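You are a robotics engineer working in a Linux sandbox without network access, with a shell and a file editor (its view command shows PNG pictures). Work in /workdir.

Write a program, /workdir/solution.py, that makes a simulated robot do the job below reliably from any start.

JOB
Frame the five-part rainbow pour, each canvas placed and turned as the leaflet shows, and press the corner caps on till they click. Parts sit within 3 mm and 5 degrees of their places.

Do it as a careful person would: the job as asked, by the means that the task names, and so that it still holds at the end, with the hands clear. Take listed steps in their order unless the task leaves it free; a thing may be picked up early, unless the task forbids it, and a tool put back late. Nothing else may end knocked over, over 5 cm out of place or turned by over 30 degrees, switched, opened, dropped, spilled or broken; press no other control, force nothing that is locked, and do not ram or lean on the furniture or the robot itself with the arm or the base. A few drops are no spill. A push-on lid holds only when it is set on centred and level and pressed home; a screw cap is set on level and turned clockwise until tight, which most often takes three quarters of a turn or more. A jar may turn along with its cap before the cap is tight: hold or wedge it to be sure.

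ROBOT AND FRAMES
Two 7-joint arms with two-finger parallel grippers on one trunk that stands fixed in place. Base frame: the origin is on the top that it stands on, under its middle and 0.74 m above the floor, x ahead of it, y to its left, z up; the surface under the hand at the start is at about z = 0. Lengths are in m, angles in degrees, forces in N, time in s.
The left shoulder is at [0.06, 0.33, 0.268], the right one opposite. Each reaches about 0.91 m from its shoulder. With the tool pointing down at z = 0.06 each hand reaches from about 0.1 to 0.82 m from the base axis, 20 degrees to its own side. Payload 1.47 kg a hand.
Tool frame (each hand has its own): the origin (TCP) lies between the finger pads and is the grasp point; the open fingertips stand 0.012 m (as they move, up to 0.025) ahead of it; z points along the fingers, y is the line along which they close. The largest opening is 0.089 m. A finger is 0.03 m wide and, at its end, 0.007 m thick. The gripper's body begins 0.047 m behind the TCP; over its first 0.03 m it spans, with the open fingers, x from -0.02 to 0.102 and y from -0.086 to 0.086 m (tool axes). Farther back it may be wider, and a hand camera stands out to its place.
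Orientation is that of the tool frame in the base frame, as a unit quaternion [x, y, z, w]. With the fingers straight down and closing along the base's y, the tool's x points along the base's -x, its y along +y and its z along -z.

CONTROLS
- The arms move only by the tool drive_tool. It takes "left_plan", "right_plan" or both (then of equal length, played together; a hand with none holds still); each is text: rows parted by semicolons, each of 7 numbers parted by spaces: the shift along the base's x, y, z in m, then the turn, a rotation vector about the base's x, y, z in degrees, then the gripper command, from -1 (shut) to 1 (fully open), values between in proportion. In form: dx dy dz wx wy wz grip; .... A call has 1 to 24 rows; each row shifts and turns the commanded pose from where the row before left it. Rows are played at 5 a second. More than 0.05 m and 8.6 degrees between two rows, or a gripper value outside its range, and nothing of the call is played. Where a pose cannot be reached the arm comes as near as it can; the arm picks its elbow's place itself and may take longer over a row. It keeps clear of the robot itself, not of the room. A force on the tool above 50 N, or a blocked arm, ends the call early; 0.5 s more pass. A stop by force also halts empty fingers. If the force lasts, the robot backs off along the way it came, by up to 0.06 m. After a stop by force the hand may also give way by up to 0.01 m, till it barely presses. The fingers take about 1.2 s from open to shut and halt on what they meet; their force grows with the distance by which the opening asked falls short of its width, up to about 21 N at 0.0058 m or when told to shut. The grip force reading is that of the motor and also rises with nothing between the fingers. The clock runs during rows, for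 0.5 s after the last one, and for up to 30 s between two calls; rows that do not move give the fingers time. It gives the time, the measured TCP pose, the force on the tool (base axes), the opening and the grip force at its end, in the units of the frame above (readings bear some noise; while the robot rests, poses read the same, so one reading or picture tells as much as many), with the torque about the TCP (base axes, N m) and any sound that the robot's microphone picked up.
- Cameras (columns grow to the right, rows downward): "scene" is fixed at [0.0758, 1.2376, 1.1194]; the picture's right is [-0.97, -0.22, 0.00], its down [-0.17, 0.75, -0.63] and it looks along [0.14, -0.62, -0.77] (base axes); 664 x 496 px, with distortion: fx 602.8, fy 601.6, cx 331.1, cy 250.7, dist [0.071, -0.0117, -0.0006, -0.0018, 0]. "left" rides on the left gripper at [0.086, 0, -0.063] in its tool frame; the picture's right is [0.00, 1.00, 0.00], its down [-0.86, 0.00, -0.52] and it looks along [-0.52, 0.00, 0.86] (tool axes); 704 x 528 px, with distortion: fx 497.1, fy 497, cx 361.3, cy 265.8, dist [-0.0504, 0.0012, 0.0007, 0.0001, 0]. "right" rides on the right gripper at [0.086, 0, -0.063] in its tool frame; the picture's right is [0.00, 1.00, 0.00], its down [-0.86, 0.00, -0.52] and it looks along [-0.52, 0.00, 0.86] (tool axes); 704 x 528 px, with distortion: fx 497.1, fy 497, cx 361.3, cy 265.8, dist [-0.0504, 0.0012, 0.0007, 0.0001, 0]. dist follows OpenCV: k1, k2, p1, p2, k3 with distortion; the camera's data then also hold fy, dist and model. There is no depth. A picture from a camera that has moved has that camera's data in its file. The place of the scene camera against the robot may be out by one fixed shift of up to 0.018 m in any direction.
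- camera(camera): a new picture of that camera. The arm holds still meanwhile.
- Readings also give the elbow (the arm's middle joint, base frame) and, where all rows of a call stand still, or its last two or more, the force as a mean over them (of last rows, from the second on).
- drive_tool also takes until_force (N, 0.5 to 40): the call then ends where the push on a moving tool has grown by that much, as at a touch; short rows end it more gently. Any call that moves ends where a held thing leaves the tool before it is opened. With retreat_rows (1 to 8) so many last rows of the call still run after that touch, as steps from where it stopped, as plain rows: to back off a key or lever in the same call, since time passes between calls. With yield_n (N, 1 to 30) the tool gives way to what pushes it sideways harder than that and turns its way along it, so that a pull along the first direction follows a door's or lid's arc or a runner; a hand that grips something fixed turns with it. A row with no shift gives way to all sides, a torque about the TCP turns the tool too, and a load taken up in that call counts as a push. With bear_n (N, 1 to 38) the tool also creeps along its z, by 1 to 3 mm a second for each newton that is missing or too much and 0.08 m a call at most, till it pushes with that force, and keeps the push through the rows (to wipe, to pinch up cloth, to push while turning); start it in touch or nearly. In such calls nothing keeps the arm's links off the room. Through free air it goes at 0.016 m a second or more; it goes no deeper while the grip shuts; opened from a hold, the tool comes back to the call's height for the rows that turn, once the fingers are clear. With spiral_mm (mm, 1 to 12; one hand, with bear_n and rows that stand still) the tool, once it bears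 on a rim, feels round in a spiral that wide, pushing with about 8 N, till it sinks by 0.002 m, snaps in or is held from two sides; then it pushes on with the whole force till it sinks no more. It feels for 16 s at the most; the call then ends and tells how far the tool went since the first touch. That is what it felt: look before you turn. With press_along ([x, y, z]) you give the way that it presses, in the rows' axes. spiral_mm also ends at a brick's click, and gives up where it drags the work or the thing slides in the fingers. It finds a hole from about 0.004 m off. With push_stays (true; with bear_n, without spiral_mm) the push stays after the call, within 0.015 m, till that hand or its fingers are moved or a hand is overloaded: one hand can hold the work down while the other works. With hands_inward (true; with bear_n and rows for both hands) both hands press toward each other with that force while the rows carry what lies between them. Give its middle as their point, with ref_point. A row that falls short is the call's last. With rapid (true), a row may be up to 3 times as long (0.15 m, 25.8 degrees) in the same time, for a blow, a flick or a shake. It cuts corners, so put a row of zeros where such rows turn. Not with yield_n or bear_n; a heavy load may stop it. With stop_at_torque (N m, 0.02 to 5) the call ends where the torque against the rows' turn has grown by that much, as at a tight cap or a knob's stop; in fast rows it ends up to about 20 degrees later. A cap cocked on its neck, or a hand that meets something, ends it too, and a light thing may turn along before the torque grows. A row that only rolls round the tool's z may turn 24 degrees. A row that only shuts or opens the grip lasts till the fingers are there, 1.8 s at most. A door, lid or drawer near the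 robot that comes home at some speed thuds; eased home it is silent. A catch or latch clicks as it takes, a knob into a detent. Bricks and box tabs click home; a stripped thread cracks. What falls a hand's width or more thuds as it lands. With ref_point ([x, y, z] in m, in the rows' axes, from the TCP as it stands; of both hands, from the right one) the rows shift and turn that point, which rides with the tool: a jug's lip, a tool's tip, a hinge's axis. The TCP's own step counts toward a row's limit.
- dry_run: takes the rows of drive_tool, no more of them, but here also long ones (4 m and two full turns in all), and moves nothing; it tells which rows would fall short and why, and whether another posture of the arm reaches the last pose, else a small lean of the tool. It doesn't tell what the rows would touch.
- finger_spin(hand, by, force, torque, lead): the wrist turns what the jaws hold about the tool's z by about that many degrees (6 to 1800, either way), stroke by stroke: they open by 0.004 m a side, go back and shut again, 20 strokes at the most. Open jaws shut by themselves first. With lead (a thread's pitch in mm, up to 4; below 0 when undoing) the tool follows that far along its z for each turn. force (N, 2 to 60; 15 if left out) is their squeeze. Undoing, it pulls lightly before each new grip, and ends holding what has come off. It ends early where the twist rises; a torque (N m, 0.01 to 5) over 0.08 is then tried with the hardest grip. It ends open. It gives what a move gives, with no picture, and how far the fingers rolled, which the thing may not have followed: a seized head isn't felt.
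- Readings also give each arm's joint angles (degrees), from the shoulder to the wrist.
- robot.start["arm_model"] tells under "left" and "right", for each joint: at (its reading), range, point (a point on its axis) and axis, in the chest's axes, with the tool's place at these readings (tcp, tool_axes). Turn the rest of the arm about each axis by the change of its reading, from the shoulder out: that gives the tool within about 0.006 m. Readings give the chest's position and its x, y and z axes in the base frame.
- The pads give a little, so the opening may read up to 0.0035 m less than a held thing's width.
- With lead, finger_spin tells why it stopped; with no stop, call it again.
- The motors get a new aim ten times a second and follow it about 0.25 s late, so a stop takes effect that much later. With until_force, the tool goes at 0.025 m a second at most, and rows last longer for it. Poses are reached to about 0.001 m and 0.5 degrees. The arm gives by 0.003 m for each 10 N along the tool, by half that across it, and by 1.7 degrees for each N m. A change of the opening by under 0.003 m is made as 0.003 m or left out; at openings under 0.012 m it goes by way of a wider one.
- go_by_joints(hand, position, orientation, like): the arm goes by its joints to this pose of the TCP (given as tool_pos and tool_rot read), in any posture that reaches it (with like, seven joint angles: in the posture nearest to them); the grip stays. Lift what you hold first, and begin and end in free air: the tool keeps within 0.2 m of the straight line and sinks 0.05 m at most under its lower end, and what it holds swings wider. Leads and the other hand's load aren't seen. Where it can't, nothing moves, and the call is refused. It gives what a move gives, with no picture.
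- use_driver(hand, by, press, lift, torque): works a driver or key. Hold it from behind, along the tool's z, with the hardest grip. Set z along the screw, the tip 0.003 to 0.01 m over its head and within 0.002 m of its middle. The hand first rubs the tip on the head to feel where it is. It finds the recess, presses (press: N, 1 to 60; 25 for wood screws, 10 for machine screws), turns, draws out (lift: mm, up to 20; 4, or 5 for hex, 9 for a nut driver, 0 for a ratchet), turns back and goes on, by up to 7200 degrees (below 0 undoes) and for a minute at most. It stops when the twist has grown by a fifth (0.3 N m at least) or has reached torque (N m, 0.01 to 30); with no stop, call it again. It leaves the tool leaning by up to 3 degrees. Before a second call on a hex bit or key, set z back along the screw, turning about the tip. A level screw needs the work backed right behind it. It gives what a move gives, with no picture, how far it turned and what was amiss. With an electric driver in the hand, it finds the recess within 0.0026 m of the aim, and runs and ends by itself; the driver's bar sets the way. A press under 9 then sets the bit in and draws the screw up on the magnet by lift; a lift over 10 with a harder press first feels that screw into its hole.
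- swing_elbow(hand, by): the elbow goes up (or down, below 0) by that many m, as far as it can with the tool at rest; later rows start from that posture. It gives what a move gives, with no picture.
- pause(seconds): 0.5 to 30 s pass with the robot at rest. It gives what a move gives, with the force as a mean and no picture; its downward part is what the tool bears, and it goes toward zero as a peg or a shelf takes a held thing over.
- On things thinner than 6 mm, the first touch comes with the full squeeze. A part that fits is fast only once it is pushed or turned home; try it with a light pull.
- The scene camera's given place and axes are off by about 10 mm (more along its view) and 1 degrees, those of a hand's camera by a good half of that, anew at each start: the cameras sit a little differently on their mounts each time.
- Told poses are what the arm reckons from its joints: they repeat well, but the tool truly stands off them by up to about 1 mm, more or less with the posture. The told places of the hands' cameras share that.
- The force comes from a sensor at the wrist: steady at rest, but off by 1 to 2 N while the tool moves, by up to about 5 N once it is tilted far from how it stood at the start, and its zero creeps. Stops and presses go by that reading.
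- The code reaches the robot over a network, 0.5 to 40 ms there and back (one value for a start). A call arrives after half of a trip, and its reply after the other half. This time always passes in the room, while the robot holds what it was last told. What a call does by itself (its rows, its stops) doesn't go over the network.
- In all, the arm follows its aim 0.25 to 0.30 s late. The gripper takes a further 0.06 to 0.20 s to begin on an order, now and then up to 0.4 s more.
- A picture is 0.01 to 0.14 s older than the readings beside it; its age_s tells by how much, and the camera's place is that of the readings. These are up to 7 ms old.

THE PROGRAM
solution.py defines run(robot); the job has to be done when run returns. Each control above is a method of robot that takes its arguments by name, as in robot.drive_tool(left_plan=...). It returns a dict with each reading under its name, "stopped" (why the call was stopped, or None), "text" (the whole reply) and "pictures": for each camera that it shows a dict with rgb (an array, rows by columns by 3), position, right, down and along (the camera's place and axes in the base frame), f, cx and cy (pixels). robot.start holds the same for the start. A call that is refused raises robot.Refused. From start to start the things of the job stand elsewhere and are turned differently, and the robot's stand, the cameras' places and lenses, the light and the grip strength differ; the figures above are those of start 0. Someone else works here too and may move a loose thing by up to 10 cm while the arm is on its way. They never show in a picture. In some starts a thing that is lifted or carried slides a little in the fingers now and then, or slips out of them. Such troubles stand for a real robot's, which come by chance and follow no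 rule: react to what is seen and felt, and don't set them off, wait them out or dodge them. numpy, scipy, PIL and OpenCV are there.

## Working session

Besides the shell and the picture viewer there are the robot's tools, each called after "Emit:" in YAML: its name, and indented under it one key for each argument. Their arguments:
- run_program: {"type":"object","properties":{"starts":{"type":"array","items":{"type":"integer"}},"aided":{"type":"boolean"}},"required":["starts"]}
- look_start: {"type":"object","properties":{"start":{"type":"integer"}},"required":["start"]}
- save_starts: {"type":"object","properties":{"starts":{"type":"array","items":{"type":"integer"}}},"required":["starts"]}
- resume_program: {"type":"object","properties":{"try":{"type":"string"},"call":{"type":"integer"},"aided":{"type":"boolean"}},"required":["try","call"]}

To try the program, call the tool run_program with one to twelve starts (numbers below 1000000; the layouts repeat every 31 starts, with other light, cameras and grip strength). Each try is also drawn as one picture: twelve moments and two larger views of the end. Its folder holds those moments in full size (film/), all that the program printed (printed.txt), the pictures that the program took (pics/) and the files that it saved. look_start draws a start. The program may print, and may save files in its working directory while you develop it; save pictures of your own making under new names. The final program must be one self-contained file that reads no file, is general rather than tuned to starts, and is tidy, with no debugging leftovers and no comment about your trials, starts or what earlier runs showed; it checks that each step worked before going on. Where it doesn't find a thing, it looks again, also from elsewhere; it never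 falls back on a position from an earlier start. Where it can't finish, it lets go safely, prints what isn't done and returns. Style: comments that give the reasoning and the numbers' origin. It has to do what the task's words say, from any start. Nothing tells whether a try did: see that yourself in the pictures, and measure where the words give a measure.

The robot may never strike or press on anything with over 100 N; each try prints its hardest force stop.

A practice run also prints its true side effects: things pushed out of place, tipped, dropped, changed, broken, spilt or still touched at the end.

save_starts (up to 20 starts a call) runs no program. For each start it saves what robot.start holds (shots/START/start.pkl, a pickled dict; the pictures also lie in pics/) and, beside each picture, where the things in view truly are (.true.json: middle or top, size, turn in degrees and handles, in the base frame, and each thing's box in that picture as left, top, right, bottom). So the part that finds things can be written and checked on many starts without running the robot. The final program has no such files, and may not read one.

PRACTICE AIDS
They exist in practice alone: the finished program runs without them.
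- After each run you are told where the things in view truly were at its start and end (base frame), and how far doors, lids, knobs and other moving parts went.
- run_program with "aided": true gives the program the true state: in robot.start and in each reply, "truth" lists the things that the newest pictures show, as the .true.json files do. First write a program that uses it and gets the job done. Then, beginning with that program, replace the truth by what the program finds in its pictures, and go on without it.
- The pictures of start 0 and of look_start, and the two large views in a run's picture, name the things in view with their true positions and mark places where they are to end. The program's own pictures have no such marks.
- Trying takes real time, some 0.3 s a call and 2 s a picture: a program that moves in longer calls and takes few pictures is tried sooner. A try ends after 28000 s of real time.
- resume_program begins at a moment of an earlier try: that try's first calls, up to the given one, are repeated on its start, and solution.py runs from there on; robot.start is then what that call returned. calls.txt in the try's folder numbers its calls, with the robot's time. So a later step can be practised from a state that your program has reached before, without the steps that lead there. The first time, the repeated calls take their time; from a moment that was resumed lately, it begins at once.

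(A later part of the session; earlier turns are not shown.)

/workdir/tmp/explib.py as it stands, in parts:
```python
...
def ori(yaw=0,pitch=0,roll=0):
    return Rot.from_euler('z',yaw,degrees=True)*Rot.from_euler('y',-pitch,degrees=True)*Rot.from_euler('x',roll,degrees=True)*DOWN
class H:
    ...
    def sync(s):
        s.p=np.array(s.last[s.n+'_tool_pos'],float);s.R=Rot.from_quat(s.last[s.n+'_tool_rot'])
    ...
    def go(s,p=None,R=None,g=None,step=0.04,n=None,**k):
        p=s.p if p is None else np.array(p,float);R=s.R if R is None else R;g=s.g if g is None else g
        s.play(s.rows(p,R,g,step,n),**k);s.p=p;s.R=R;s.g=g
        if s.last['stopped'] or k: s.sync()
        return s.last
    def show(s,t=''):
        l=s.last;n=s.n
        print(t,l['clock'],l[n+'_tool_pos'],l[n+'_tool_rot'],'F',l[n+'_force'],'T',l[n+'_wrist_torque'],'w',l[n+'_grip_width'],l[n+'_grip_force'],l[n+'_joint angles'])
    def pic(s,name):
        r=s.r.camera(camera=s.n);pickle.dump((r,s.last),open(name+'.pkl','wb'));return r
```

View /workdir/tmp/a.png

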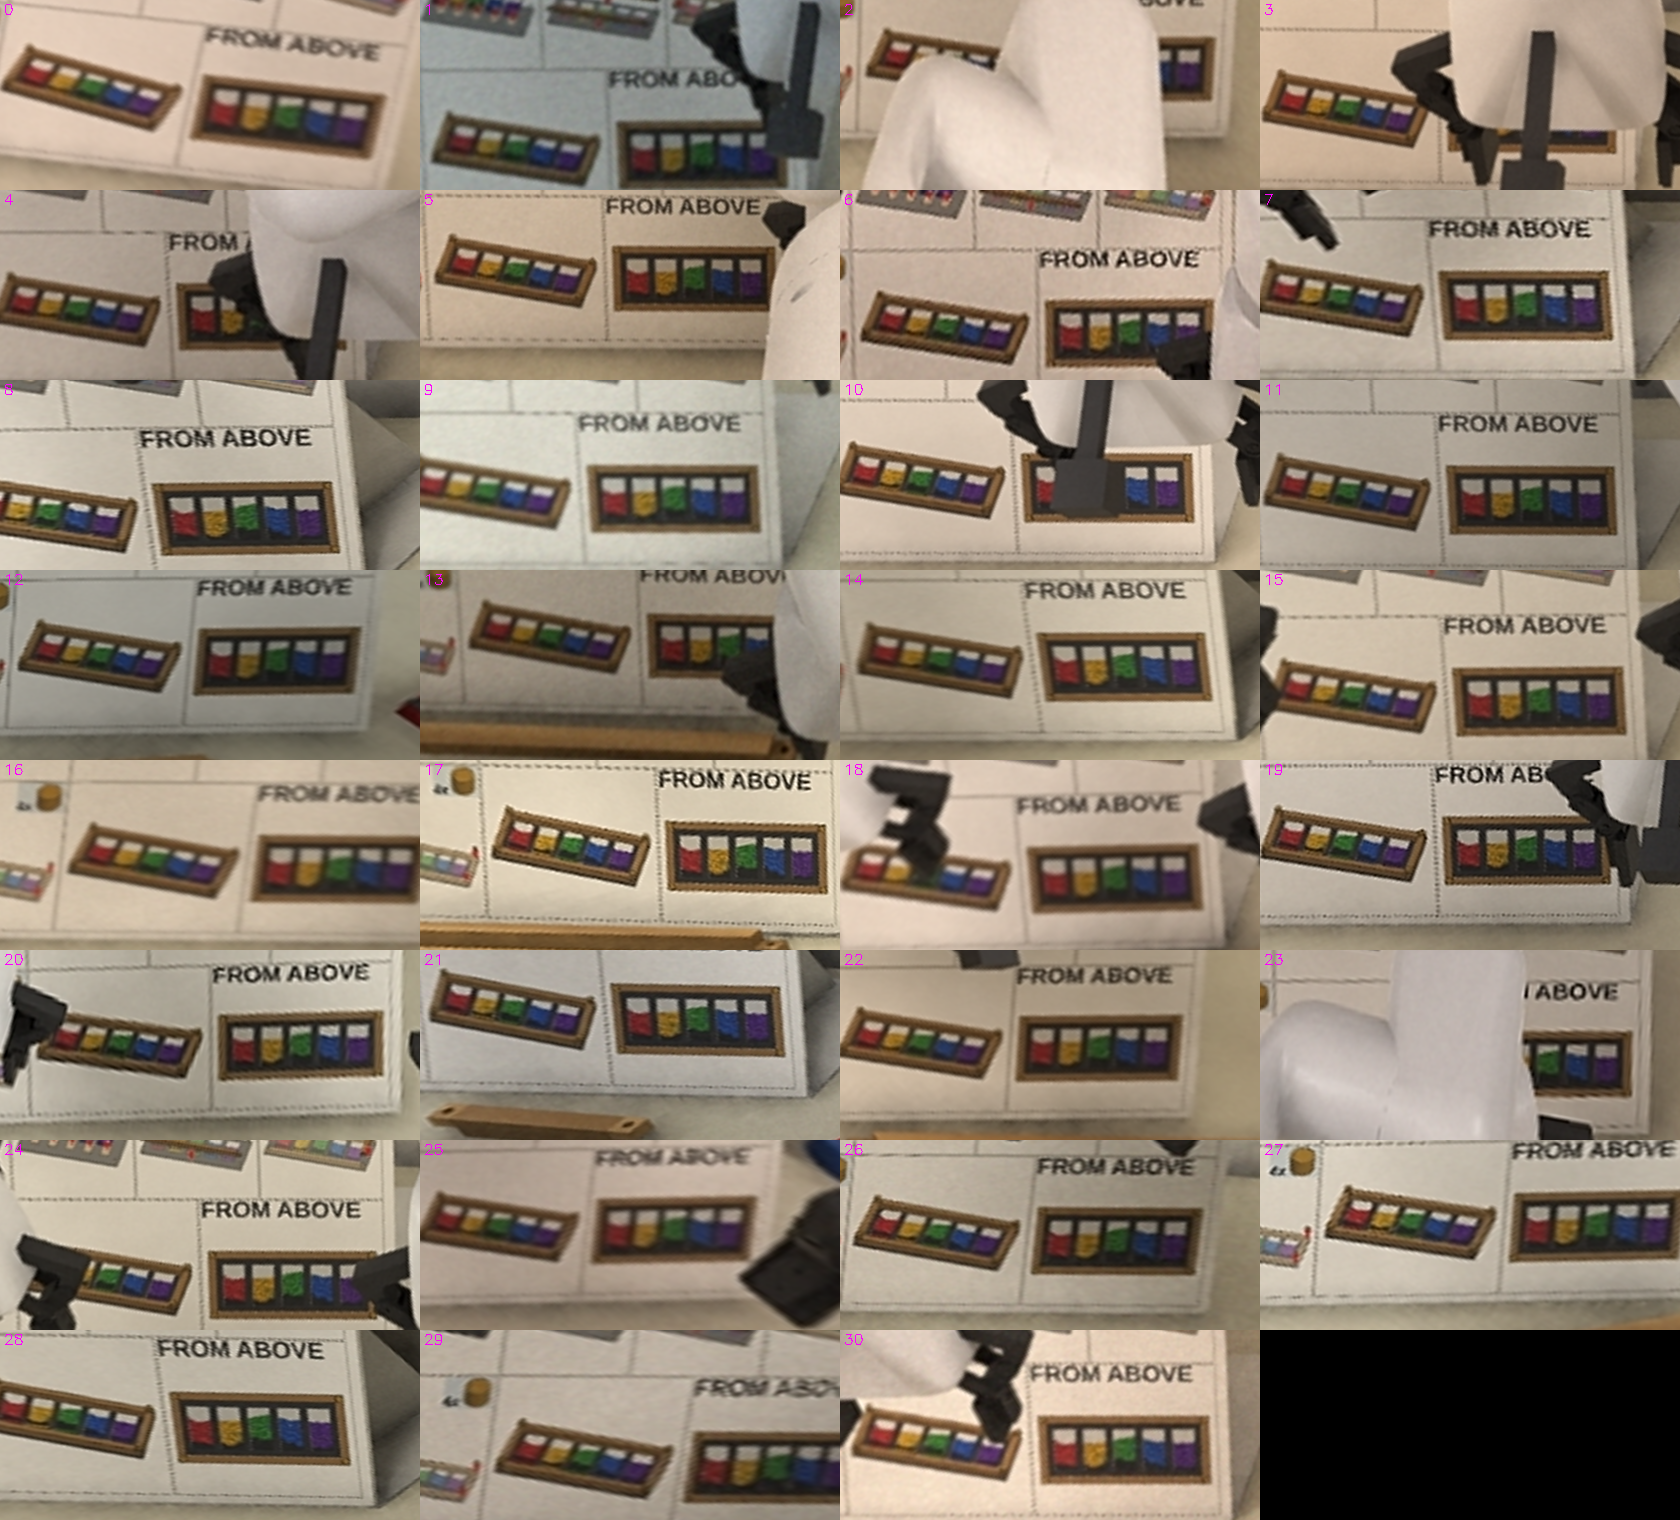

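```bash
cd /workdir; cat tmp/explib.py > solution.py; cat >> solution.py <<'E'
CAM=np.array([0.086,0,-0.063]);AL=np.array([-0.38,0,0.925])
def view(h,tgt,d,yaw,pitch,roll,name):
    R=ori(yaw,pitch,roll);p=np.array(tgt)-R.apply(CAM+d*AL)
    h.go(p,R);h.go(n=2);h.show(name+str(np.round(p,4)));h.pic(name)
def run(robot):
    L=H(robot,'left');R=H(robot,'right')
    pickle.dump(robot.start,open('start.pkl','wb'))
    R.go([0.35,-0.35,0.3])
    B=np.array([0.32,0.09,0.01])
    i=0
    for off,d,yaw,pitch,roll in [((0,0),.36,0,-22,0),((0,0),.30,-50,-10,0),((0,0.0),.30,-100,-22,0),((0,0.0),.28,-150,-22,15),((0,0.1),.18,-180,0,0),((0.03,0.12),.16,-90,0,0),((0.03,0.12),.16,0,0,0),((0.03,-0.12),.16,0,-22,0),((0.0,0),.26,20,-10,-20),
        ((0.16,0.17),.17,0,-22,0),((0.13,0.17),.16,-60,0,0),((0.13,-0.17),.17,-30,-10,0),((0.14,0),.33,0,-15,0),((-0.06,0.47),.2,60,-22,0),((-0.06,0.47),.17,20,0,0),((0.03,0.31),.17,20,0,0),((0.03,0.31),.17,-60,0,0)]:
        view(L,B+[off[0],off[1],0],d,yaw,pitch,roll,f'L{i}');i+=1
    L.go([0.35,0.66,0.15],ori(30))
    for g in (1,0.5,0,-0.5,-1):
        L.go(g=g);L.go(n=3);L.show('g');L.pic(f'LF{g}')
    L.go([0.3,0.6,0.3],g=1)
    i=0
    for off,d,yaw,pitch,roll in [((0,0),.36,0,-22,0),((0,0),.30,50,-10,0),((0,0.0),.30,100,-22,0),((0,0.0),.28,150,-22,15),((0,-0.1),.18,180,0,0),((0.03,-0.12),.16,90,0,0),((0.03,-0.12),.16,0,0,0),((0.03,0.12),.16,0,-22,0),((0.0,0),.26,-20,-10,-20),
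        ((0.05,-0.27),.14,0,0,0),((0.05,-0.27),.14,90,0,0),((0.05,-0.27),.14,45,-30,0)]:
        view(R,B+[off[0],off[1],0],d,yaw,pitch,roll,f'R{i}');i+=1
    R.go([0.35,-0.5,0.1],ori(0))
    for g in (1,0.5,0,-0.5,-1):
        R.go(g=g);R.go(n=3);R.show('g');R.pic(f'RF{g}')
E
```

```text
(no output)
```

Emit:
run_program:
  starts: [2]
  aided: true

```text
start 2: the program ran to its end; ended at 127 s after 121 calls; force stops 0; side effects: none; picture: runs/004_start2/film.png
truly, at the start (base frame, m): frame backboard middle [0.316, 0.088, 0.02], turned -93.0 degrees; red mini canvas middle [0.459, -0.406, 0.008], turned -90.0 degrees; yellow mini canvas middle [0.353, 0.397, 0.008], turned -36.0 degrees; green mini canvas middle [0.288, -0.259, 0.008], turned 41.0 degrees; blue mini canvas middle [0.425, 0.53, 0.008], turned -94.0 degrees; purple mini canvas middle [0.503, 0.387, 0.008], turned -58.0 degrees; long frame rail middle [0.435, 0.1, 0.01], turned -90.0 degrees; short frame rail middle [0.262, 0.561, 0.01], turned -159.0 degrees; long frame rail middle [0.526, 0.067, 0.01], turned -90.0 degrees; short frame rail middle [0.144, 0.035, 0.01], turned 49.0 degrees; corner cap middle [0.368, -0.184, 0.008], turned 107.0 degrees; corner cap middle [0.616, -0.218, 0.008], turned 159.0 degrees; corner cap middle [0.035, -0.116, 0.008], turned -90.0 degrees; corner cap middle [0.516, -0.208, 0.008], turned 79.0 degrees; frame leaflet middle [0.697, 0.119, 0.133], turned -89.0 degrees
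truly, at the end (base frame, m): frame backboard middle [0.316, 0.088, 0.02], turned -93.0 degrees; red mini canvas middle [0.459, -0.406, 0.008], turned -90.0 degrees; yellow mini canvas middle [0.353, 0.397, 0.008], turned -36.0 degrees; green mini canvas middle [0.288, -0.259, 0.008], turned 41.0 degrees; blue mini canvas middle [0.425, 0.53, 0.008], turned -94.0 degrees; purple mini canvas middle [0.503, 0.387, 0.008], turned -58.0 degrees; long frame rail middle [0.435, 0.1, 0.01], turned -90.0 degrees; short frame rail middle [0.262, 0.561, 0.01], turned -159.0 degrees; long frame rail middle [0.526, 0.067, 0.01], turned -90.0 degrees; short frame rail middle [0.144, 0.035, 0.01], turned 49.0 degrees; corner cap middle [0.368, -0.184, 0.008], turned 107.0 degrees; corner cap middle [0.616, -0.218, 0.008], turned 159.0 degrees; corner cap middle [0.035, -0.116, 0.008], turned -90.0 degrees; corner cap middle [0.516, -0.208, 0.008], turned 79.0 degrees; masking tape middle [0.72, -0.46, 0.013], turned -70.0 degrees
-0.652, 0.139, 0.119] F [1.3, -0.5, -0.3] T [0.04, 0.17, -0.09] w 0.0887 0.0 [27.0, 82.7, 115.1, 72.0, -89.0, 137.2, -175.4]
R4[ 0.3024 -0.01    0.1135] 86.9 [0.3114, 0.1216, 0.2105] [0.758, -0.632, 0.118, 0.113] F [0.7, -0.1, -0.3] T [0.01, 0.1, -0.05] w 0.0887 0.1 [22.0, 88.2, 119.6, 81.3, -89.8, 138.2, -175.4]
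R5[ 0.35   -0.0048  0.095 ] 90.9 [0.3588, 0.1262, 0.1928] [-0.092, 0.983, -0.003, -0.162] F [0.0, -1.1, -0.7] T [0.14, 0.02, -0.06] w 0.0887 0.1 [11.6, 98.0, 126.0, 79.8, -84.2, 125.3, -94.1]
R6[ 0.3752 -0.03    0.095 ] 94.8 [0.3841, 0.1011, 0.1926] [0.63, 0.759, 0.113, -0.117] F [-0.9, 0.3, 0.0] T [-0.04, -0.12, -0.04] w 0.0887 0.0 [-15.3, 98.4, 115.2, 112.7, -88.0, 97.6, -4.6]
R7[0.4052 0.21   0.0794] 98.0 [0.4103, 0.3109, 0.1789] [0.642, 0.727, 0.005, -0.243] F [-0.7, -0.6, 0.0] T [0.07, -0.09, -0.07] w 0.0887 0.2 [41.2, 83.3, 111.8, 22.8, -80.7, 95.6, -29.4]
R8[0.3561 0.1415 0.1765] 100.5 [0.3616, 0.2427, 0.2764] [0.757, 0.648, -0.051, -0.068] F [-0.2, -0.8, -0.4] T [0.13, -0.02, -0.02] w 0.0887 0.1 [35.7, 71.8, 107.6, 40.0, -80.6, 114.7, 1.5]
R9[ 0.4028 -0.18    0.0765] 103.9 [0.4078, -0.0784, 0.1766] [0.628, 0.761, 0.128, -0.098] F [-0.8, 0.2, 0.5] T [-0.04, -0.11, -0.05] w 0.0887 0.1 [-50.9, 99.5, 113.1, 133.7, -79.0, 94.7, -17.8]
R10[ 0.37   -0.1472  0.0765] 107.9 [0.3752, -0.0465, 0.176] [-0.092, 0.983, 0.02, -0.16] F [-0.3, -1.0, -0.4] T [0.15, -0.03, -0.06] w 0.0887 0.1 [-27.3, 95.9, 114.6, 111.1, -66.2, 115.2, -98.8]
R11[ 0.4136 -0.1364  0.0512] 110.9 [0.4187, -0.0361, 0.1516] [0.32, 0.9, -0.15, -0.257] F [0.4, -1.4, -0.8] T [0.14, 0.11, -0.13] w 0.0887 0.1 [-17.0, 87.6, 102.7, 85.1, -55.5, 118.5, -60.2]
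g 117.0 [0.3549, -0.4006, 0.2004] [0.629, 0.761, 0.127, -0.099] F [-0.5, 0.3, 0.4] T [-0.05, -0.06, -0.03] w 0.0887 0.0 [-109.5, 99.9, 120.3, 140.6, -56.2, 105.4, -62.3]
g 119.4 [0.3549, -0.4006, 0.2004] [0.629, 0.761, 0.127, -0.099] F [-0.6, 0.3, 0.3] T [-0.06, -0.09, -0.04] w 0.0669 0.0 [-109.5, 99.9, 120.3, 140.6, -56.2, 105.4, -62.3]
g 121.8 [0.3549, -0.4006, 0.2003] [0.629, 0.761, 0.127, -0.099] F [-0.5, 0.3, 0.5] T [-0.06, -0.07, -0.03] w 0.0441 0.1 [-109.5, 99.9, 120.3, 140.6, -56.2, 105.4, -62.3]
g 124.4 [0.3549, -0.4006, 0.2003] [0.629, 0.761, 0.127, -0.099] F [-0.5, 0.5, 0.3] T [-0.08, -0.07, -0.03] w 0.022 0.1 [-109.5, 99.9, 120.3, 140.6, -56.2, 105.4, -62.3]
g 126.7 [0.3549, -0.4006, 0.2003] [0.629, 0.761, 0.127, -0.099] F [-0.5, 0.5, 0.3] T [-0.08, -0.06, -0.03] w 0.0 22.6 [-109.5, 99.9, 120.3, 140.6, -56.2, 105.4, -62.3]
```

```bash
cd /workdir; cat > tmp/chk.py <<'E'
import pickle,numpy as np,sys
from scipy.spatial.transform import Rotation as Rot
np.set_printoptions(precision=2,suppress=True,linewidth=200)
D='runs/004_start2/'
for n in [f'L{i}' for i in range(17)]+['LF1','LF0','LF-1']+[f'R{i}' for i in range(6)]:
    r,l=pickle.load(open(D+n+'.pkl','rb'));h='left' if n[0]=='L' else 'right'
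    p=r['pictures'][h];R=Rot.from_quat(l[h+'_tool_rot']);C=np.array([p['right'],p['down'],p['along']]).T
    M=R.inv()*Rot.from_matrix(C)
    print(n,R.inv().apply(p['position']-l[h+'_tool_pos'])*1000,M.as_euler('zyx',degrees=True),l[h+'_joint angles'],[k+':'+str(l[k]) for k in l if not k.startswith(('left_','right_','chest','truth','pict','text','clock','stopped')) and 'allow' not in k])
E
python3 tmp/chk.py; cut -c1-100 runs/004_start2/printed.txt | head -17
```

```text
L0 [ 85.86  -1.09 -63.19] [ 89.94 -31.16  -0.08] [42.9, -0.3, -12.4, 107.6, 10.9, 91.9, -151.2] []
L1 [ 84.77   0.02 -63.15] [ 89.99 -31.1    0.05] [93.2, -17.7, -45.4, 128.2, -12.7, 75.0, -175.3] []
L2 [ 85.43   0.84 -63.26] [ 90.06 -31.06  -0.03] [164.5, -67.9, -70.5, 113.7, -59.9, 119.9, -175.4] []
L3 [ 85.44   1.06 -62.96] [ 90.06 -31.1   -0.01] [175.3, -99.8, -52.2, 126.7, -77.3, 147.0, -175.2] []
L4 [ 85.35   0.95 -63.22] [ 90.07 -31.11  -0.  ] [175.1, -99.9, -52.3, 127.0, -77.3, 146.9, -175.1] []
L5 [ 85.47  -0.31 -63.29] [ 90.07 -31.08   0.06] [160.8, -91.1, -64.7, 108.8, -61.9, 125.9, -105.5] []
L6 [ 86.61  -0.73 -62.75] [ 89.97 -31.09  -0.06] [132.0, -97.7, -65.3, 129.2, -64.5, 98.9, -30.8] []
L7 [ 86.89  -1.05 -62.82] [ 90.   -31.23  -0.03] [66.9, 42.4, -37.8, 77.0, 56.7, 93.8, -91.0] []
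L8 [ 86.89  -0.91 -62.43] [ 90.02 -31.19  -0.04] [72.7, -37.3, -33.9, 150.2, 25.9, 41.9, -71.8] []
L9 [ 86.56  -1.13 -63.19] [ 89.99 -31.13  -0.04] [46.5, 45.5, -54.3, 77.5, 49.3, 112.0, -121.2] []
L10 [ 85.53  -0.82 -63.16] [ 90.04 -31.08   0.03] [75.2, 23.7, -57.3, 102.4, 22.8, 87.0, -166.2] []
L11 [ 86.03  -1.39 -63.13] [ 89.98 -31.15  -0.02] [46.9, 67.2, -33.6, 20.3, 49.2, 116.0, -112.5] []
L12 [ 86.55  -1.11 -62.62] [ 89.91 -31.25  -0.05] [56.6, 26.6, -49.6, 71.4, 40.7, 114.4, -107.7] []
L13 [ 86.69  -0.33 -62.49] [ 89.99 -31.13   0.05] [35.0, -34.5, -82.9, 121.5, -8.3, 92.8, -97.4] []
L14 [ 87.02  -0.68 -62.43] [ 89.99 -31.24   0.01] [24.8, -49.1, -61.0, 138.5, -27.2, 86.5, -119.0] []
L15 [ 87.11  -0.85 -62.84] [ 90.   -31.24   0.02] [41.1, -39.6, -51.7, 143.7, -13.2, 71.8, -100.6] []
L16 [ 85.45  -1.08 -62.85] [ 89.95 -31.16  -0.12] [68.3, -38.0, -57.4, 136.7, -27.5, 87.8, -155.3] []
LF1 [ 87.14  -0.78 -62.74] [ 90.03 -31.15  -0.03] [44.7, -32.7, -81.1, 112.7, -18.4, 87.7, -122.3] []
LF0 [ 87.11  -0.78 -62.65] [ 90.03 -31.15  -0.03] [44.7, -32.7, -81.1, 112.8, -18.4, 87.7, -122.3] []
LF-1 [ 87.11  -0.78 -62.65] [ 90.02 -31.15  -0.03] [44.7, -32.7, -81.1, 112.8, -18.4, 87.7, -122.3] []
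R0 [ 86.51  -0.81 -62.39] [ 90.04 -31.19  -0.02] [78.6, 29.3, -46.4, 77.0, 32.9, 100.9, -146.4] []
R1 [ 87.38   0.21 -62.33] [ 90.02 -31.18  -0.06] [69.9, 15.1, -14.1, 97.2, 4.8, 78.3, -175.4] []
R2 [ 86.57   0.46 -62.45] [ 89.99 -31.13  -0.13] [27.0, 82.7, 115.1, 72.0, -89.0, 137.2, -175.4] []
R3 [ 86.57   0.46 -62.45] [ 89.99 -31.13  -0.13] [27.0, 82.7, 115.1, 72.0, -89.0, 137.2, -175.4] []
R4 [ 86.48   0.89 -62.62] [ 89.97 -31.12   0.03] [22.0, 88.2, 119.6, 81.3, -89.8, 138.2, -175.4] []
R5 [ 86.78  -0.74 -62.43] [ 89.99 -31.13   0.03] [11.6, 98.0, 126.0, 79.8, -84.2, 125.3, -94.1] []
L0[0.374  0.09   0.2794] 3.8 [0.3747, 0.0899, 0.2791] [0.002, 0.981, 0.0, -0.192] F [0.3, 0.2, 0.7] 
L1[0.3262 0.0826 0.2261] 6.8 [0.3266, 0.0825, 0.2263] [0.421, 0.903, 0.035, -0.079] F [0.3, 0.3, 0.6
L2[0.3106 0.0364 0.2194] 9.8 [0.3114, 0.0362, 0.219] [0.751, 0.631, 0.147, -0.125] F [-0.1, 0.4, 0.7
L3[0.2496 0.1079 0.1932] 12.0 [0.2908, 0.0598, 0.2107] [0.836, 0.517, 0.174, -0.061] F [-0.2, 0.2, 0
L4[0.3024 0.19   0.1135] 13.7 [0.2902, 0.0608, 0.2098] [0.836, 0.517, 0.174, -0.061] F [0.2, 0.0, 0.
L5[0.35   0.1848 0.095 ] 17.7 [0.3386, 0.0556, 0.192] [0.228, 0.956, 0.08, -0.165] F [0.4, 0.0, 0.6]
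L6[0.3752 0.21   0.095 ] 21.7 [0.3639, 0.0808, 0.1918] [-0.515, 0.838, -0.061, -0.172] F [-0.4, -0.2
L7[ 0.4052 -0.03    0.0794] 26.2 [0.3939, -0.159, 0.1769] [-0.518, 0.789, 0.036, -0.329] F [0.1, 0.2
L8[0.3146 0.1526 0.1765] 29.0 [0.303, 0.0232, 0.2734] [-0.623, 0.69, -0.221, -0.295] F [0.2, -0.4, 0
L9[0.5351 0.26   0.0894] 32.0 [0.5237, 0.1304, 0.1869] [-0.518, 0.789, 0.035, -0.329] F [0.3, -0.2, 
L10[0.4626 0.2382 0.095 ] 35.2 [0.451, 0.1085, 0.1928] [-0.027, 0.983, 0.032, -0.181] F [0.3, 0.1, 0
L11[ 0.4824 -0.0987  0.0991] 38.4 [0.4655, -0.1432, 0.1958] [-0.224, 0.947, 0.042, -0.229] F [0.2, -
L12[0.4846 0.09   0.2542] 41.5 [0.4675, 0.0455, 0.3513] [-0.461, 0.845, 0.002, -0.269] F [0.0, -0.6,
L13[0.2875 0.6076 0.1194] 46.2 [0.2711, 0.5632, 0.2165] [0.812, -0.487, 0.131, 0.293] F [0.2, -0.4, 
L14[0.2801 0.5673 0.1043] 49.0 [0.2642, 0.523, 0.2016] [-0.603, 0.78, -0.085, -0.142] F [-0.2, -0.2,
L15[0.3701 0.4073 0.1043] 51.7 [0.3541, 0.3632, 0.2011] [-0.603, 0.78, -0.085, -0.142] F [0.2, -0.6,
L16[0.3607 0.3815 0.1043] 55.2 [0.3451, 0.3368, 0.2016] [0.038, 0.986, 0.026, -0.163] F [0.4, 0.0, 0
```

```bash
cd /workdir
python3 - <<'E'
import pickle
r,l=pickle.load(open('/workdir/runs/004_start2/L3.pkl','rb'));print([x for x in l['text'].split('\n') if not x.startswith(('left_','right_','chest'))])
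E
mkdir -p src; cat > tmp/kin0.py <<'E'
import numpy as np
from scipy.spatial.transform import Rotation as Rot
UPPER=np.array([0.0525,0,0.293]);FORE=np.array([-0.0775,0,0.3425]);WRIST=np.array([-0.076,0,0.247])
LIM=np.radians([[-175,175],[-116,118],[-175,175],[-3,181],[-175,175],[-95,178],[-175,175]])
SIGN={'right':np.ones(7),'left':np.array([-1,1,-1,1,-1,1,-1.])}
SH={'left':np.array([0.06,0.33,0.268]),'right':np.array([0.06,-0.33,0.268])}
def rot(axis,a):
    a=np.asarray(a,float);i,j=[(1,2),(2,0),(0,1)][axis];R=np.zeros(a.shape+(3,3));R[...,axis,axis]=1
    R[...,i,i]=R[...,j,j]=np.cos(a);R[...,j,i]=np.sin(a);R[...,i,j]=-np.sin(a);return R
def frames(S,q):
    q=np.asarray(q);R1=rot(2,q[...,0]);R2=R1@rot(1,q[...,1]);R3=R2@rot(2,q[...,2]);E=S+R3@UPPER
    R4=R3@rot(1,q[...,3]);W=E+R4@FORE;R5=R4@rot(2,q[...,4]);R6=R5@rot(1,q[...,5]);P=W+R6@WRIST;R7=R6@rot(2,q[...,6]+np.pi)
    S=S+0*E
    return [(R1,S),(R2,S),(R3,E),(R4,E),(R5,W),(R6,W),(R7,P)]
SPH=[[(0,0,-0.07,.048),(0,0,0,.05),(0,.04,0,.05)],
[(0,.075,0,.05),(0,.07,.06,.04),(0,.04,.115,.045),(0,0,.16,.047)],
[(-.05,0,-.08,.047),(-.025,0,-.04,.047),(0,0,0,.05),(0,-.035,0,.048)],
[(0,-.065,0,.045),(-.03,-.065,.05,.038),(-.06,-.04,.10,.042),(-.0775,0,.15,.045)],
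[(0,0,-.14,.043),(0,.02,-.09,.042),(0,.055,-.05,.036),(0,.06,0,.04)],
[(0,0,0,.044),(0,-.03,0,.042),(-.076,0,-.02,.042),(-.076,0,.03,.042),(-.076,0,.08,.042)],
[(0,0,-.125,.043),(0,.02,-.09,.036),(0,-.02,-.09,.036),(.055,0,-.11,.016),(.09,0,-.075,.024),(0,.062,-.055,.024),(0,-.062,-.055,.024),(0,.052,-.02,.018),(0,-.052,-.02,.018)]]
def spheres(S,q):
    return np.concatenate([np.einsum('...ij,kj->...ki',R,np.array(s)[:,:3])+p[...,None,:] for (R,p),s in zip(frames(S,q),SPH)],-2),np.concatenate([np.array(s)[:,3] for s in SPH])
E
cat > tmp/ov.py <<'E'
import sys;sys.path.insert(0,'tmp')
from kin0 import *
import pickle,cv2
out=[]
for s in (0,7,17,29,12,25):
    d=pickle.load(open(f'shots/{s}/start.pkl','rb'));p=d['pictures']['scene'];im=p['rgb'][...,::-1].copy();R=np.array([p['right'],p['down'],p['along']])
    def draw(C,r,col):
        c=(np.array(C)-p['position'])@R.T
        uv=cv2.projectPoints(c,np.zeros(3),np.zeros(3),np.array([[p['f'],0,p['cx']],[0,p['fy'],p['cy']],[0,0,1]]),p['dist'])[0][:,0]
        for u,k,rr in zip(uv,c,r):
            if k[2]>0.1 and abs(k[:2]/k[2]).max()<1: cv2.circle(im,tuple(int(x) for x in u),int(rr*p['f']/k[2]),col,1)
    for h in ('left','right'):
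        q=np.radians(d[h+'_joint angles'])*SIGN[h];F=frames(SH[h],q);print(np.round(F[-1][1]-d[h+'_tool_pos'],4),np.round(np.diag(F[-1][0]),3))
        draw(*spheres(SH[h],q),(0,0,255));draw([[.06,SH[h][1],z] for z in (0,.05,.1,.15)],[.063,.048,.048,.048],(255,0,0))
    draw([[0,0,z] for z in (0,.05,.1,.2,.3,.4,.5,.6)]+[[.05,0,.1],[-.07,0,.1]],[.04,.04]+[.02]*8,(0,255,0))
    out.append(im)
cv2.imwrite('tmp/a.png',np.vstack([np.hstack(out[:3]),np.hstack(out[3:])]))
E
python3 tmp/ov.py | head -4
```

```text
['clock: 12.0', "left joints allow a turn about the tool's z of: [0.0, -360.0]"]
[0.0001 0.0002 0.0003] [-1.  1. -1.]
[ 0.0004 -0.0001 -0.0001] [-1.  1. -1.]
[ 0.0001  0.0004 -0.0008] [-1.  1. -1.]
[ 0.0004 -0.      0.0002] [-1.  1. -1.]
```

View /workdir/tmp/a.png

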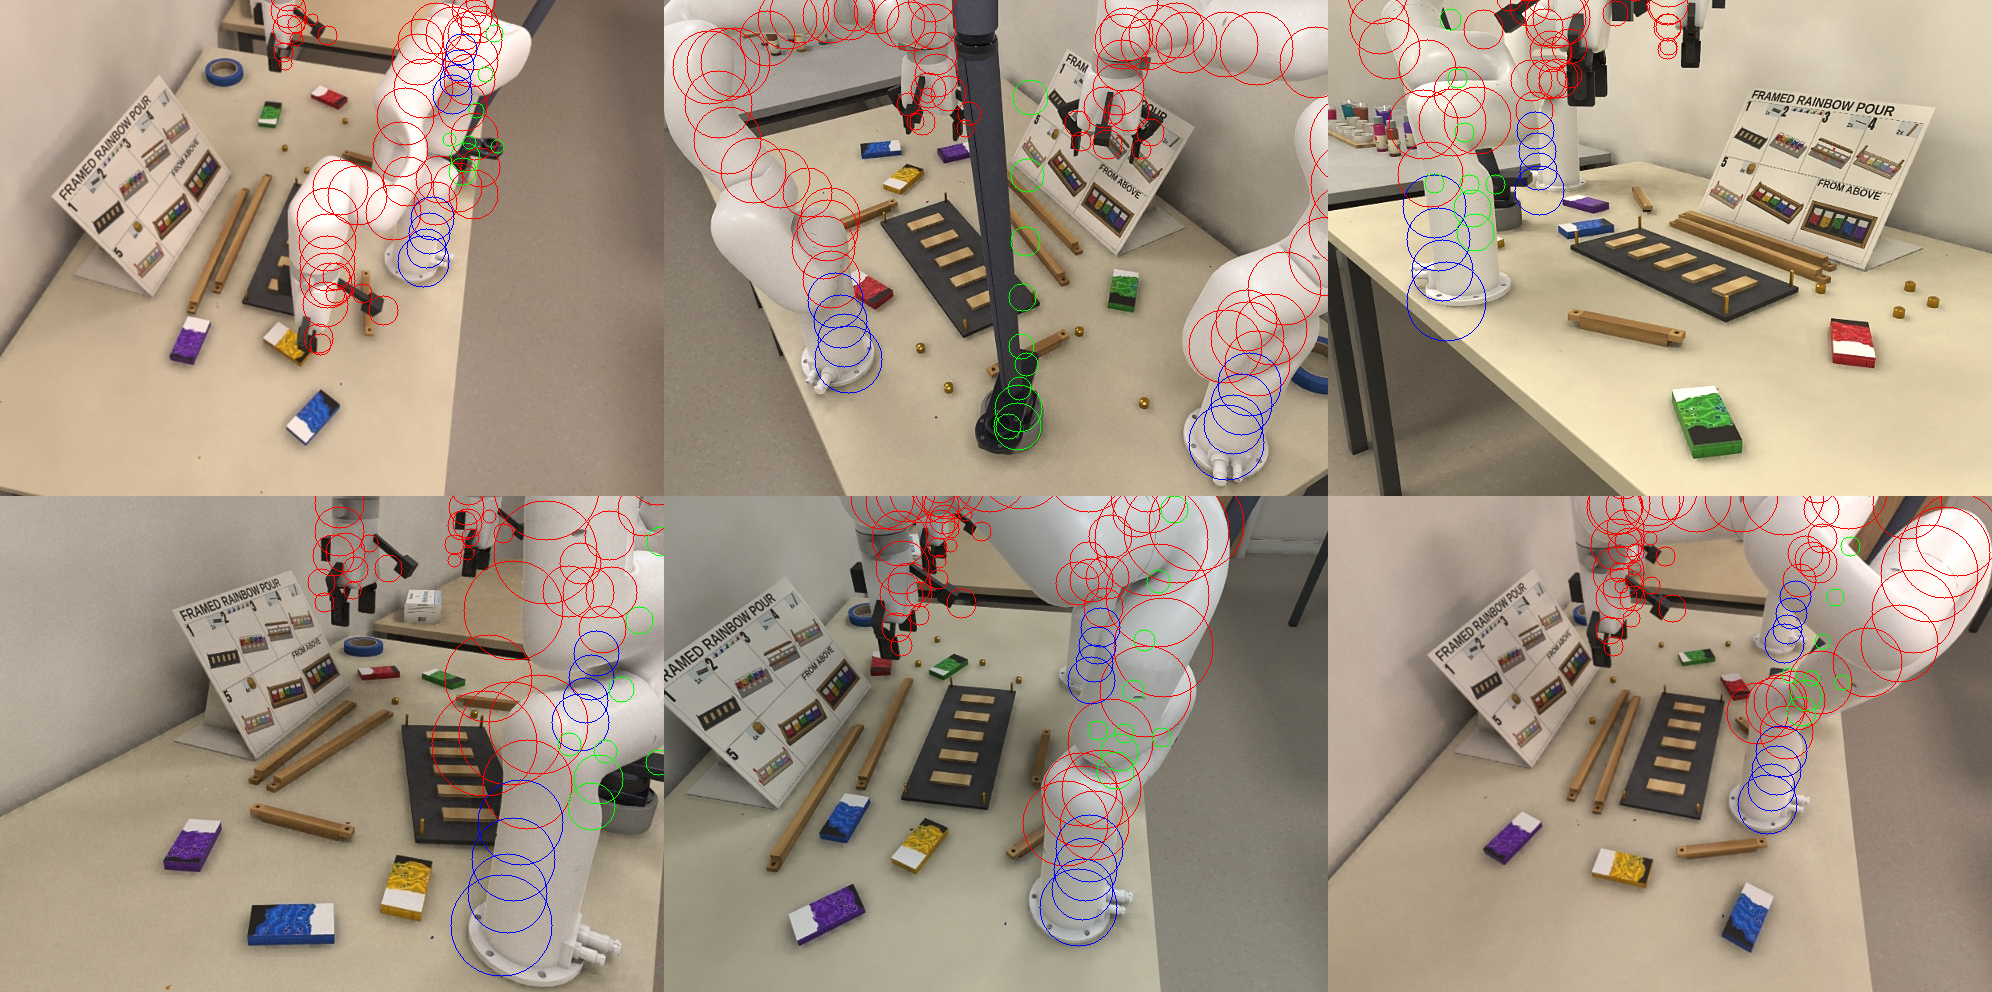

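```bash
cd /workdir; cat >> tmp/kin0.py <<'E'
def postures(S,P,R,q7=np.radians(np.arange(-172,173,4.))):
    R6=R@rot(2,-q7-np.pi);sw=P-R6@WRIST-S;d=np.linalg.norm(sw,axis=1);u=sw/d[:,None]
    lu,lf=np.linalg.norm(UPPER),np.linalg.norm(FORE)
    with np.errstate(invalid='ignore',divide='ignore'):
        q4=np.arctan2(UPPER[0],UPPER[2])-np.arctan2(FORE[0],FORE[2])+np.arccos((d*d-lu*lu-lf*lf)/(2*lu*lf))
        v=UPPER+rot(1,q4)@FORE;g=np.arctan2(v[:,0],v[:,2]);a=R6[:,:,1];au=(a*u).sum(1);e1=a-au[:,None]*u;m=np.linalg.norm(e1,axis=1);e1/=m[:,None]
        c=-au/np.tan(q4-g)/m;out=[]
        for s in (1,-1):
            e=c[:,None]*e1+s*np.sqrt(1-c*c)[:,None]*np.cross(u,e1)
            R3=np.stack([e,np.cross(u,e),u],2)@rot(1,-g);M=np.swapaxes(R3@rot(1,q4),1,2)@R6
            for t in (1,-1):
                out.append(np.stack([np.arctan2(t*R3[:,1,2],t*R3[:,0,2]),t*np.arccos(R3[:,2,2]),np.arctan2(t*R3[:,2,1],-t*R3[:,2,0]),q4,np.arctan2(-M[:,0,1],M[:,1,1]),np.arctan2(-M[:,2,0],M[:,2,2]),q7],1))
        q=np.concatenate(out);return q[((q>LIM[:,0])&(q<LIM[:,1])).all(1)]
def gj(h,p,R,flip=False):
    q=postures(SH[h.n],np.array(p),R.as_matrix())
    if not len(q): print('NO IK',p);return False
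    cost=q[:,2]**2+0.3*q[:,4]**2*(not flip)+0.2*q[:,0]**2-3*frames(SH[h.n],q)[2][1][:,2]+5*(abs(q[:,6])>2.9)+flip*3*q[:,3]
    like=np.degrees(q[np.argmin(cost)]*SIGN[h.n]);t=h.last['clock']
    try: h.last=h.r.go_by_joints(hand=h.n,position=[float(x) for x in p],orientation=[float(x) for x in R.as_quat()],like=[float(x) for x in like])
    except h.r.Refused as e: print('REFUSED',np.round(p,3),like.round(0),e);return False
    l=h.last;h.sync()
    print('gj %.1fs'%(l['clock']-t),np.round((h.p-p)*1000,1),np.round((h.R*R.inv()).as_rotvec(degrees=True),1),like.round(0),np.round(l[h.n+'_joint angles']-like,1),l['stopped'],[x for x in l['text'].split('\n') if not x.startswith(('left_','right_','chest','clock')) and 'allow' not in x])
    return True
E
cat tmp/explib.py tmp/kin0.py > solution.py; cat >> solution.py <<'E'
np.set_printoptions(suppress=True,linewidth=200)
CAM=np.array([0.086,0,-0.063]);AL=np.array([-0.38,0,0.925])
def view(h,tgt,d,yaw,pitch,roll,name):
    R=ori(yaw,pitch,roll);p=np.array(tgt)-R.apply(CAM+d*AL)
    if gj(h,p,R): h.go(n=1);h.pic(name)
def run(robot):
    L=H(robot,'left');R=H(robot,'right')
    pickle.dump(robot.start,open('start.pkl','wb'))
    gj(R,[0.3,-0.55,0.3],ori(-90))
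    B=np.array([0.32,0.09,0.01])
    i=0
    for off,d,yaw,pitch,roll in [((0,0),.36,0,-22,0),((0,0),.30,50,-10,0),((0,0.0),.30,100,-22,0),((0,0.0),.28,150,-22,15),((0.05,0.1),.18,180,0,0),((0.03,0.12),.17,90,0,0),((0.03,0.12),.17,0,0,0),((0.03,-0.12),.17,0,-22,0),((0.0,0),.26,-10,-10,-20),
        ((0.16,0.17),.18,20,-22,0),((0.13,0.17),.17,70,0,0),((0.13,-0.17),.18,30,-10,0),((0.14,0),.33,0,-15,0),((-0.17,-0.05),.25,20,-22,0),((-0.17,-0.05),.2,-40,0,0),((-0.17,-0.05),.2,140,0,0),((-0.3,-0.09),.4,-70,25,0),((-0.3,-0.09),.45,180,20,0),((0.03,0.31),.22,90,0,0),((0.03,0.31),.18,170,0,0)]:
        view(L,B+[off[0],off[1],0],d,yaw,pitch,roll,f'L{i}');i+=1
    gj(L,[0.35,0.70,0.12],ori(90))
    for g in (1,0.5,0,-0.5,-1):
        L.go(g=g);L.go(n=2);L.pic(f'LF{g}')
    L.go(g=1)
    for r in (0.2,0.17,0.15,0.135,0.12,0.10):
        gj(L,[0.06+r*0.6,0.33+r*0.8,0.06],ori(53+180),True)
        print(r,robot.dry_run(left_plan='0 0 -0.045 0 0 0 1')['text'])
    robot.camera(camera='scene')
    gj(L,[0.3,0.55,0.3],ori(90))
    i=0
    for off,d,yaw,pitch,roll in [((0,0),.36,0,-22,0),((0,0),.30,-50,-10,0),((0,0.0),.30,-100,-22,0),((0,0.0),.28,-150,-22,15),((0,-0.1),.18,180,0,0),((0.03,-0.12),.17,-90,0,0),((0.03,-0.12),.17,0,0,0),((0.03,0.12),.17,0,-22,0),((0.0,0),.26,20,-10,-20),
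        ((0.05,-0.27),.15,0,0,0),((0.05,-0.27),.15,-90,0,0),((0.05,-0.27),.16,-45,-30,0),((-0.3,-0.09),.4,70,25,0)]:
        view(R,B+[off[0],off[1],0],d,yaw,pitch,roll,f'R{i}');i+=1
    gj(R,[0.3,-0.52,0.12],ori(-90))
    for g in (1,0.5,0,-0.5,-1):
        R.go(g=g);R.go(n=2);R.pic(f'RF{g}')
    robot.camera(camera='scene')
E
```

```text
(no output)
```

Emit:
run_program:
  starts: [2]
  aided: true

```text
start 2: the program ran to its end; ended at 157 s after 146 calls; force stops 0; side effects: none; picture: runs/005_start2/film.png
truly, at the start (base frame, m): frame backboard middle [0.316, 0.088, 0.02], turned -93.0 degrees; red mini canvas middle [0.459, -0.406, 0.008], turned -90.0 degrees; yellow mini canvas middle [0.353, 0.397, 0.008], turned -36.0 degrees; green mini canvas middle [0.288, -0.259, 0.008], turned 41.0 degrees; blue mini canvas middle [0.425, 0.53, 0.008], turned -94.0 degrees; purple mini canvas middle [0.503, 0.387, 0.008], turned -58.0 degrees; long frame rail middle [0.435, 0.1, 0.01], turned -90.0 degrees; short frame rail middle [0.262, 0.561, 0.01], turned -159.0 degrees; long frame rail middle [0.526, 0.067, 0.01], turned -90.0 degrees; short frame rail middle [0.144, 0.035, 0.01], turned 49.0 degrees; corner cap middle [0.368, -0.184, 0.008], turned 107.0 degrees; corner cap middle [0.616, -0.218, 0.008], turned 159.0 degrees; corner cap middle [0.035, -0.116, 0.008], turned -90.0 degrees; corner cap middle [0.516, -0.208, 0.008], turned 79.0 degrees; frame leaflet middle [0.697, 0.119, 0.133], turned -89.0 degrees
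truly, at the end (base frame, m): frame backboard middle [0.316, 0.088, 0.02], turned -93.0 degrees; red mini canvas middle [0.459, -0.406, 0.008], turned -90.0 degrees; yellow mini canvas middle [0.353, 0.397, 0.008], turned -36.0 degrees; green mini canvas middle [0.288, -0.259, 0.008], turned 41.0 degrees; purple mini canvas middle [0.503, 0.387, 0.008], turned -58.0 degrees; long frame rail middle [0.435, 0.1, 0.01], turned -90.0 degrees; short frame rail middle [0.262, 0.561, 0.01], turned -159.0 degrees; long frame rail middle [0.526, 0.067, 0.01], turned -90.0 degrees; short frame rail middle [0.144, 0.035, 0.01], turned 49.0 degrees; corner cap middle [0.368, -0.184, 0.008], turned 107.0 degrees; corner cap middle [0.616, -0.218, 0.008], turned 159.0 degrees; corner cap middle [0.035, -0.116, 0.008], turned -90.0 degrees; corner cap middle [0.516, -0.208, 0.008], turned 79.0 degrees; masking tape middle [0.72, -0.46, 0.013], turned -70.0 degrees
ach
gj 1.4s [-0.1  0.1 -0.2] [-0.1 -0.1  0.1] [ -23.  -14.  -24.  163.  169.  -30. -164.] [ 4.9 -0.6 -4.1  0.2 -2.  -0.2  2.7] None []
0.15 every row is in reach
gj 0.9s [-0.1 -0.1  0. ] [-0.2 -0.2  0.1] [ -28.  -17.  -19.  166.  169.  -31. -164.] [12.4 -2.  -9.4  0.5 -6.1 -0.7  8.8] None []
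0.135 every row is in reach
REFUSED [0.132 0.426 0.06 ] [ -31.  -20.  -16.  169.  170.  -31. -164.] it found no way there; nothing moved
0.12 every row is in reach
REFUSED [0.12 0.41 0.06] [ -34.  -25.  -12.  172.  171.  -32. -164.] it found no way there; nothing moved
0.1 every row is in reach
gj 4.1s [ 0.1  0.4 -0.2] [ 0.1 -0.1  0.2] [ -32.  -31.   -9.  133.   -4.   77. -128.] [ 0.3 -0.1 -0.3  0.2 -0.2 -0.2  0.4] None []
gj 105.8s [ 0.7 -1.4  0. ] [ 0.2  0.1 -0. ] [  35.   23.   14.   79.   11.   93. -132.] [-1.9 -0.1  2.2  0.4 -0.5 -0.3  0.2] None []
gj 2.0s [-0.3  0.  -0.2] [-0.  -0.1  0.1] [  7.   4.  47. 115.   8.  60. -80.] [ 1.8 -0.2 -1.9  0.2  0.1 -0.1 -0.2] None []
gj 1.5s [-0.5 -0.1  0.5] [ 0.   0.1 -0.2] [ 40. -17.  12. 142.  23.  37. -44.] [-0.1 -0.1  0.1 -0.   0.   0.1  0.3] None []
gj 3.0s [-0.5  0.6  0.4] [0.  0.2 0.1] [119.   2. -42. 125. -31.  54.  68.] [-18.5  -0.3  18.7  -0.1  -0.5   0.3   0.2] None []
gj 2.0s [ 0.4  0.  -0.3] [-0.  -0.3  0.1] [ 37.  -3.  16. 141.   1.  42.  52.] [ 2.3  0.  -2.3  0.1 -0.5 -0.2  0.3] None []
gj 2.7s [-0.1 -0.2  0.1] [0.1 0.1 0.2] [ -5.  -2.  49. 141.   2.  40. -48.] [-0.7 -0.1  0.7  0.1  0.3 -0.1 -0.4] None []
gj 2.5s [ 0.3  0.  -0.3] [ 0.   0.  -0.1] [  43.    4.    1.  135.   -0.   41. -136.] [-10.2   0.2  10.2  -0.   -1.   -0.    0.8] None []
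gj 2.3s [-0.3  0.5 -0.9] [-0.  -0.2 -0.2] [  50.   57.    2.   54.   15.   84. -132.] [-1.5 -0.2  3.2  0.6 -2.7 -0.8  1.4] None []
gj 1.3s [0.7 0.2 0.4] [ 0.5  0.1 -0.1] [  59.   36.   10.   74.  -12.   92. -132.] [-0.6 -0.3  0.5  0.4  0.  -0.4  0.1] None []
gj 2.2s [ 0.2 -0.3  0. ] [ 0.  -0.1  0. ] [  25.   -4.   -1.  148.   -0.   36. -156.] [-0.6  0.1  0.6  0.1 -0.  -0.1  0. ] None []
gj 2.5s [-0.4  0.2  0.2] [-0.1 -0.2 -0.3] [ 24. -11.  -3. 156.  -1.  36. -68.] [-2.9 -0.1  3.2  0.1  0.7 -0.1 -0.1] None []
gj 2.3s [-0.2 -0.1  0.1] [ 0.2  0.  -0.1] [   2.   11.    2.  132.   25.   60. -148.] [ 1.2  0.  -1.4  0.1  0.5  0.2 -0.5] None []
REFUSED [-0.045 -0.178  0.26 ] [ -66. -116.  -24.  145.   -1.  167.   56.] it found no way there; nothing moved
gj 2.4s [ 0.2  0.5 -0.1] [ 0.3 -0.2 -0.2] [ -38.  -23.   -1.  158.   -0.   44. -128.] [ 1.7  0.1 -1.8 -0.  -0.6  0.1  0.6] None []
```

```bash
cd /workdir; sed -n 14,26p runs/005_start2/printed.txt | cut -c1-170; python3 - <<'E'
import pickle,cv2,glob,numpy as np
D='/workdir/runs/005_start2/'
ims=[]
for n in 'L1 L3 L4 L9 L10 L14 L15 L16 L17 L19 LF1 LF0 LF-0.5 LF-1 R9 R11'.split():
    try: r,l=pickle.load(open(D+n+'.pkl','rb'))
    except: continue
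    im=cv2.resize(list(r['pictures'].values())[0]['rgb'][...,::-1],(469,352),interpolation=cv2.INTER_AREA);cv2.putText(im,n,(3,14),0,0.5,(255,0,255),1);ims.append(im)
while len(ims)%4: ims.append(ims[0]*0)
cv2.imwrite('/workdir/tmp/a.png',np.vstack([np.hstack(ims[i:i+4]) for i in range(0,len(ims),4)]))
E
```

```text
gj 1.7s [0.7 0.2 0.2] [-0.1 -0.1 -0.1] [  32.   14.   -6.   94.    8.   86. -156.] [ 0.7  0.1 -1.  -0.   0.3 -0.  -0.3] None []
gj 2.0s [-0.1 -0.2 -0.4] [-0.2 -0.  -0.1] [  48.  -22.    1.  149.   23.   63. -124.] [-0.8 -0.1  0.7  0.1  0.4 -0.  -0.5] None []
gj 1.4s [-0.5  0.1 -0.1] [-0.1 -0.2 -0.3] [  63.  -23.    9.  156.    5.   47. -152.] [ 0.3 -0.1 -0.2  0.1 -0.3 -0.1  0.1] None []
gj 4.3s [ 0.1  0.2 -0. ] [-0.  -0.1  0.2] [ 62. -27.  12. 159.   7.  48.  28.] [-1.9 -0.2  2.   0.   1.1  0.  -0.7] None []
gj 5.9s [ 0.4 -0.   0.2] [0.2 0.2 0.1] [ -66. -116.  -24.  145.   -1.  167.   56.] [-52.9  20.   -2.1   9.1 -42.8 -25.9 -87.1] None []
gj 4.8s [ 0.  -0.7 -0.1] [ 0.2 -0.1  0.2] [ 34. -14.  17. 116.  19.  90.  48.] [-0.9 -0.1  0.9 -0.1  0.  -0.1  0.1] None []
gj 3.8s [ 0.1 -0.1  0.6] [ 0.2 -0.   0. ] [ -14.  -28.   -0.  157.   -0.   51. -104.] [ 0.2 -0.  -0.1 -0.  -0.4 -0.1  0.3] None []
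gj 2.4s [ 0.   0.4 -0.6] [-0.1  0.2  0.1] [-13. -27.  -2. 163.  -1.  44. -24.] [ 0.1  0.3 -0.1 -0.1 -0.1 -0.   0.1] None []
gj 3.1s [-0.6  0.6 -0.1] [-0.2  0.1  0. ] [ -38.    9.  -14.  126.    3.   46. -144.] [ 2.2  0.3 -2.5 -0.2  0.8  0.4 -0.6] None []
gj 4.0s [-0.4 -0.1  0. ] [-0. -0. -0.] [  13.   -7.  -61.  153.  167.  -31. -164.] [ 2.9 -0.8 -2.4  0.1 -1.6 -0.1  1.9] None []
0.2 every row is in reach
gj 1.1s [-0.1 -0.1  0. ] [-0.2 -0.2  0.1] [ -14.  -11.  -34.  159.  168.  -30. -164.] [ 24.5  -6.4 -18.7   1.5 -13.6  -2.2  18.3] None []
0.17 every row is in reach
```

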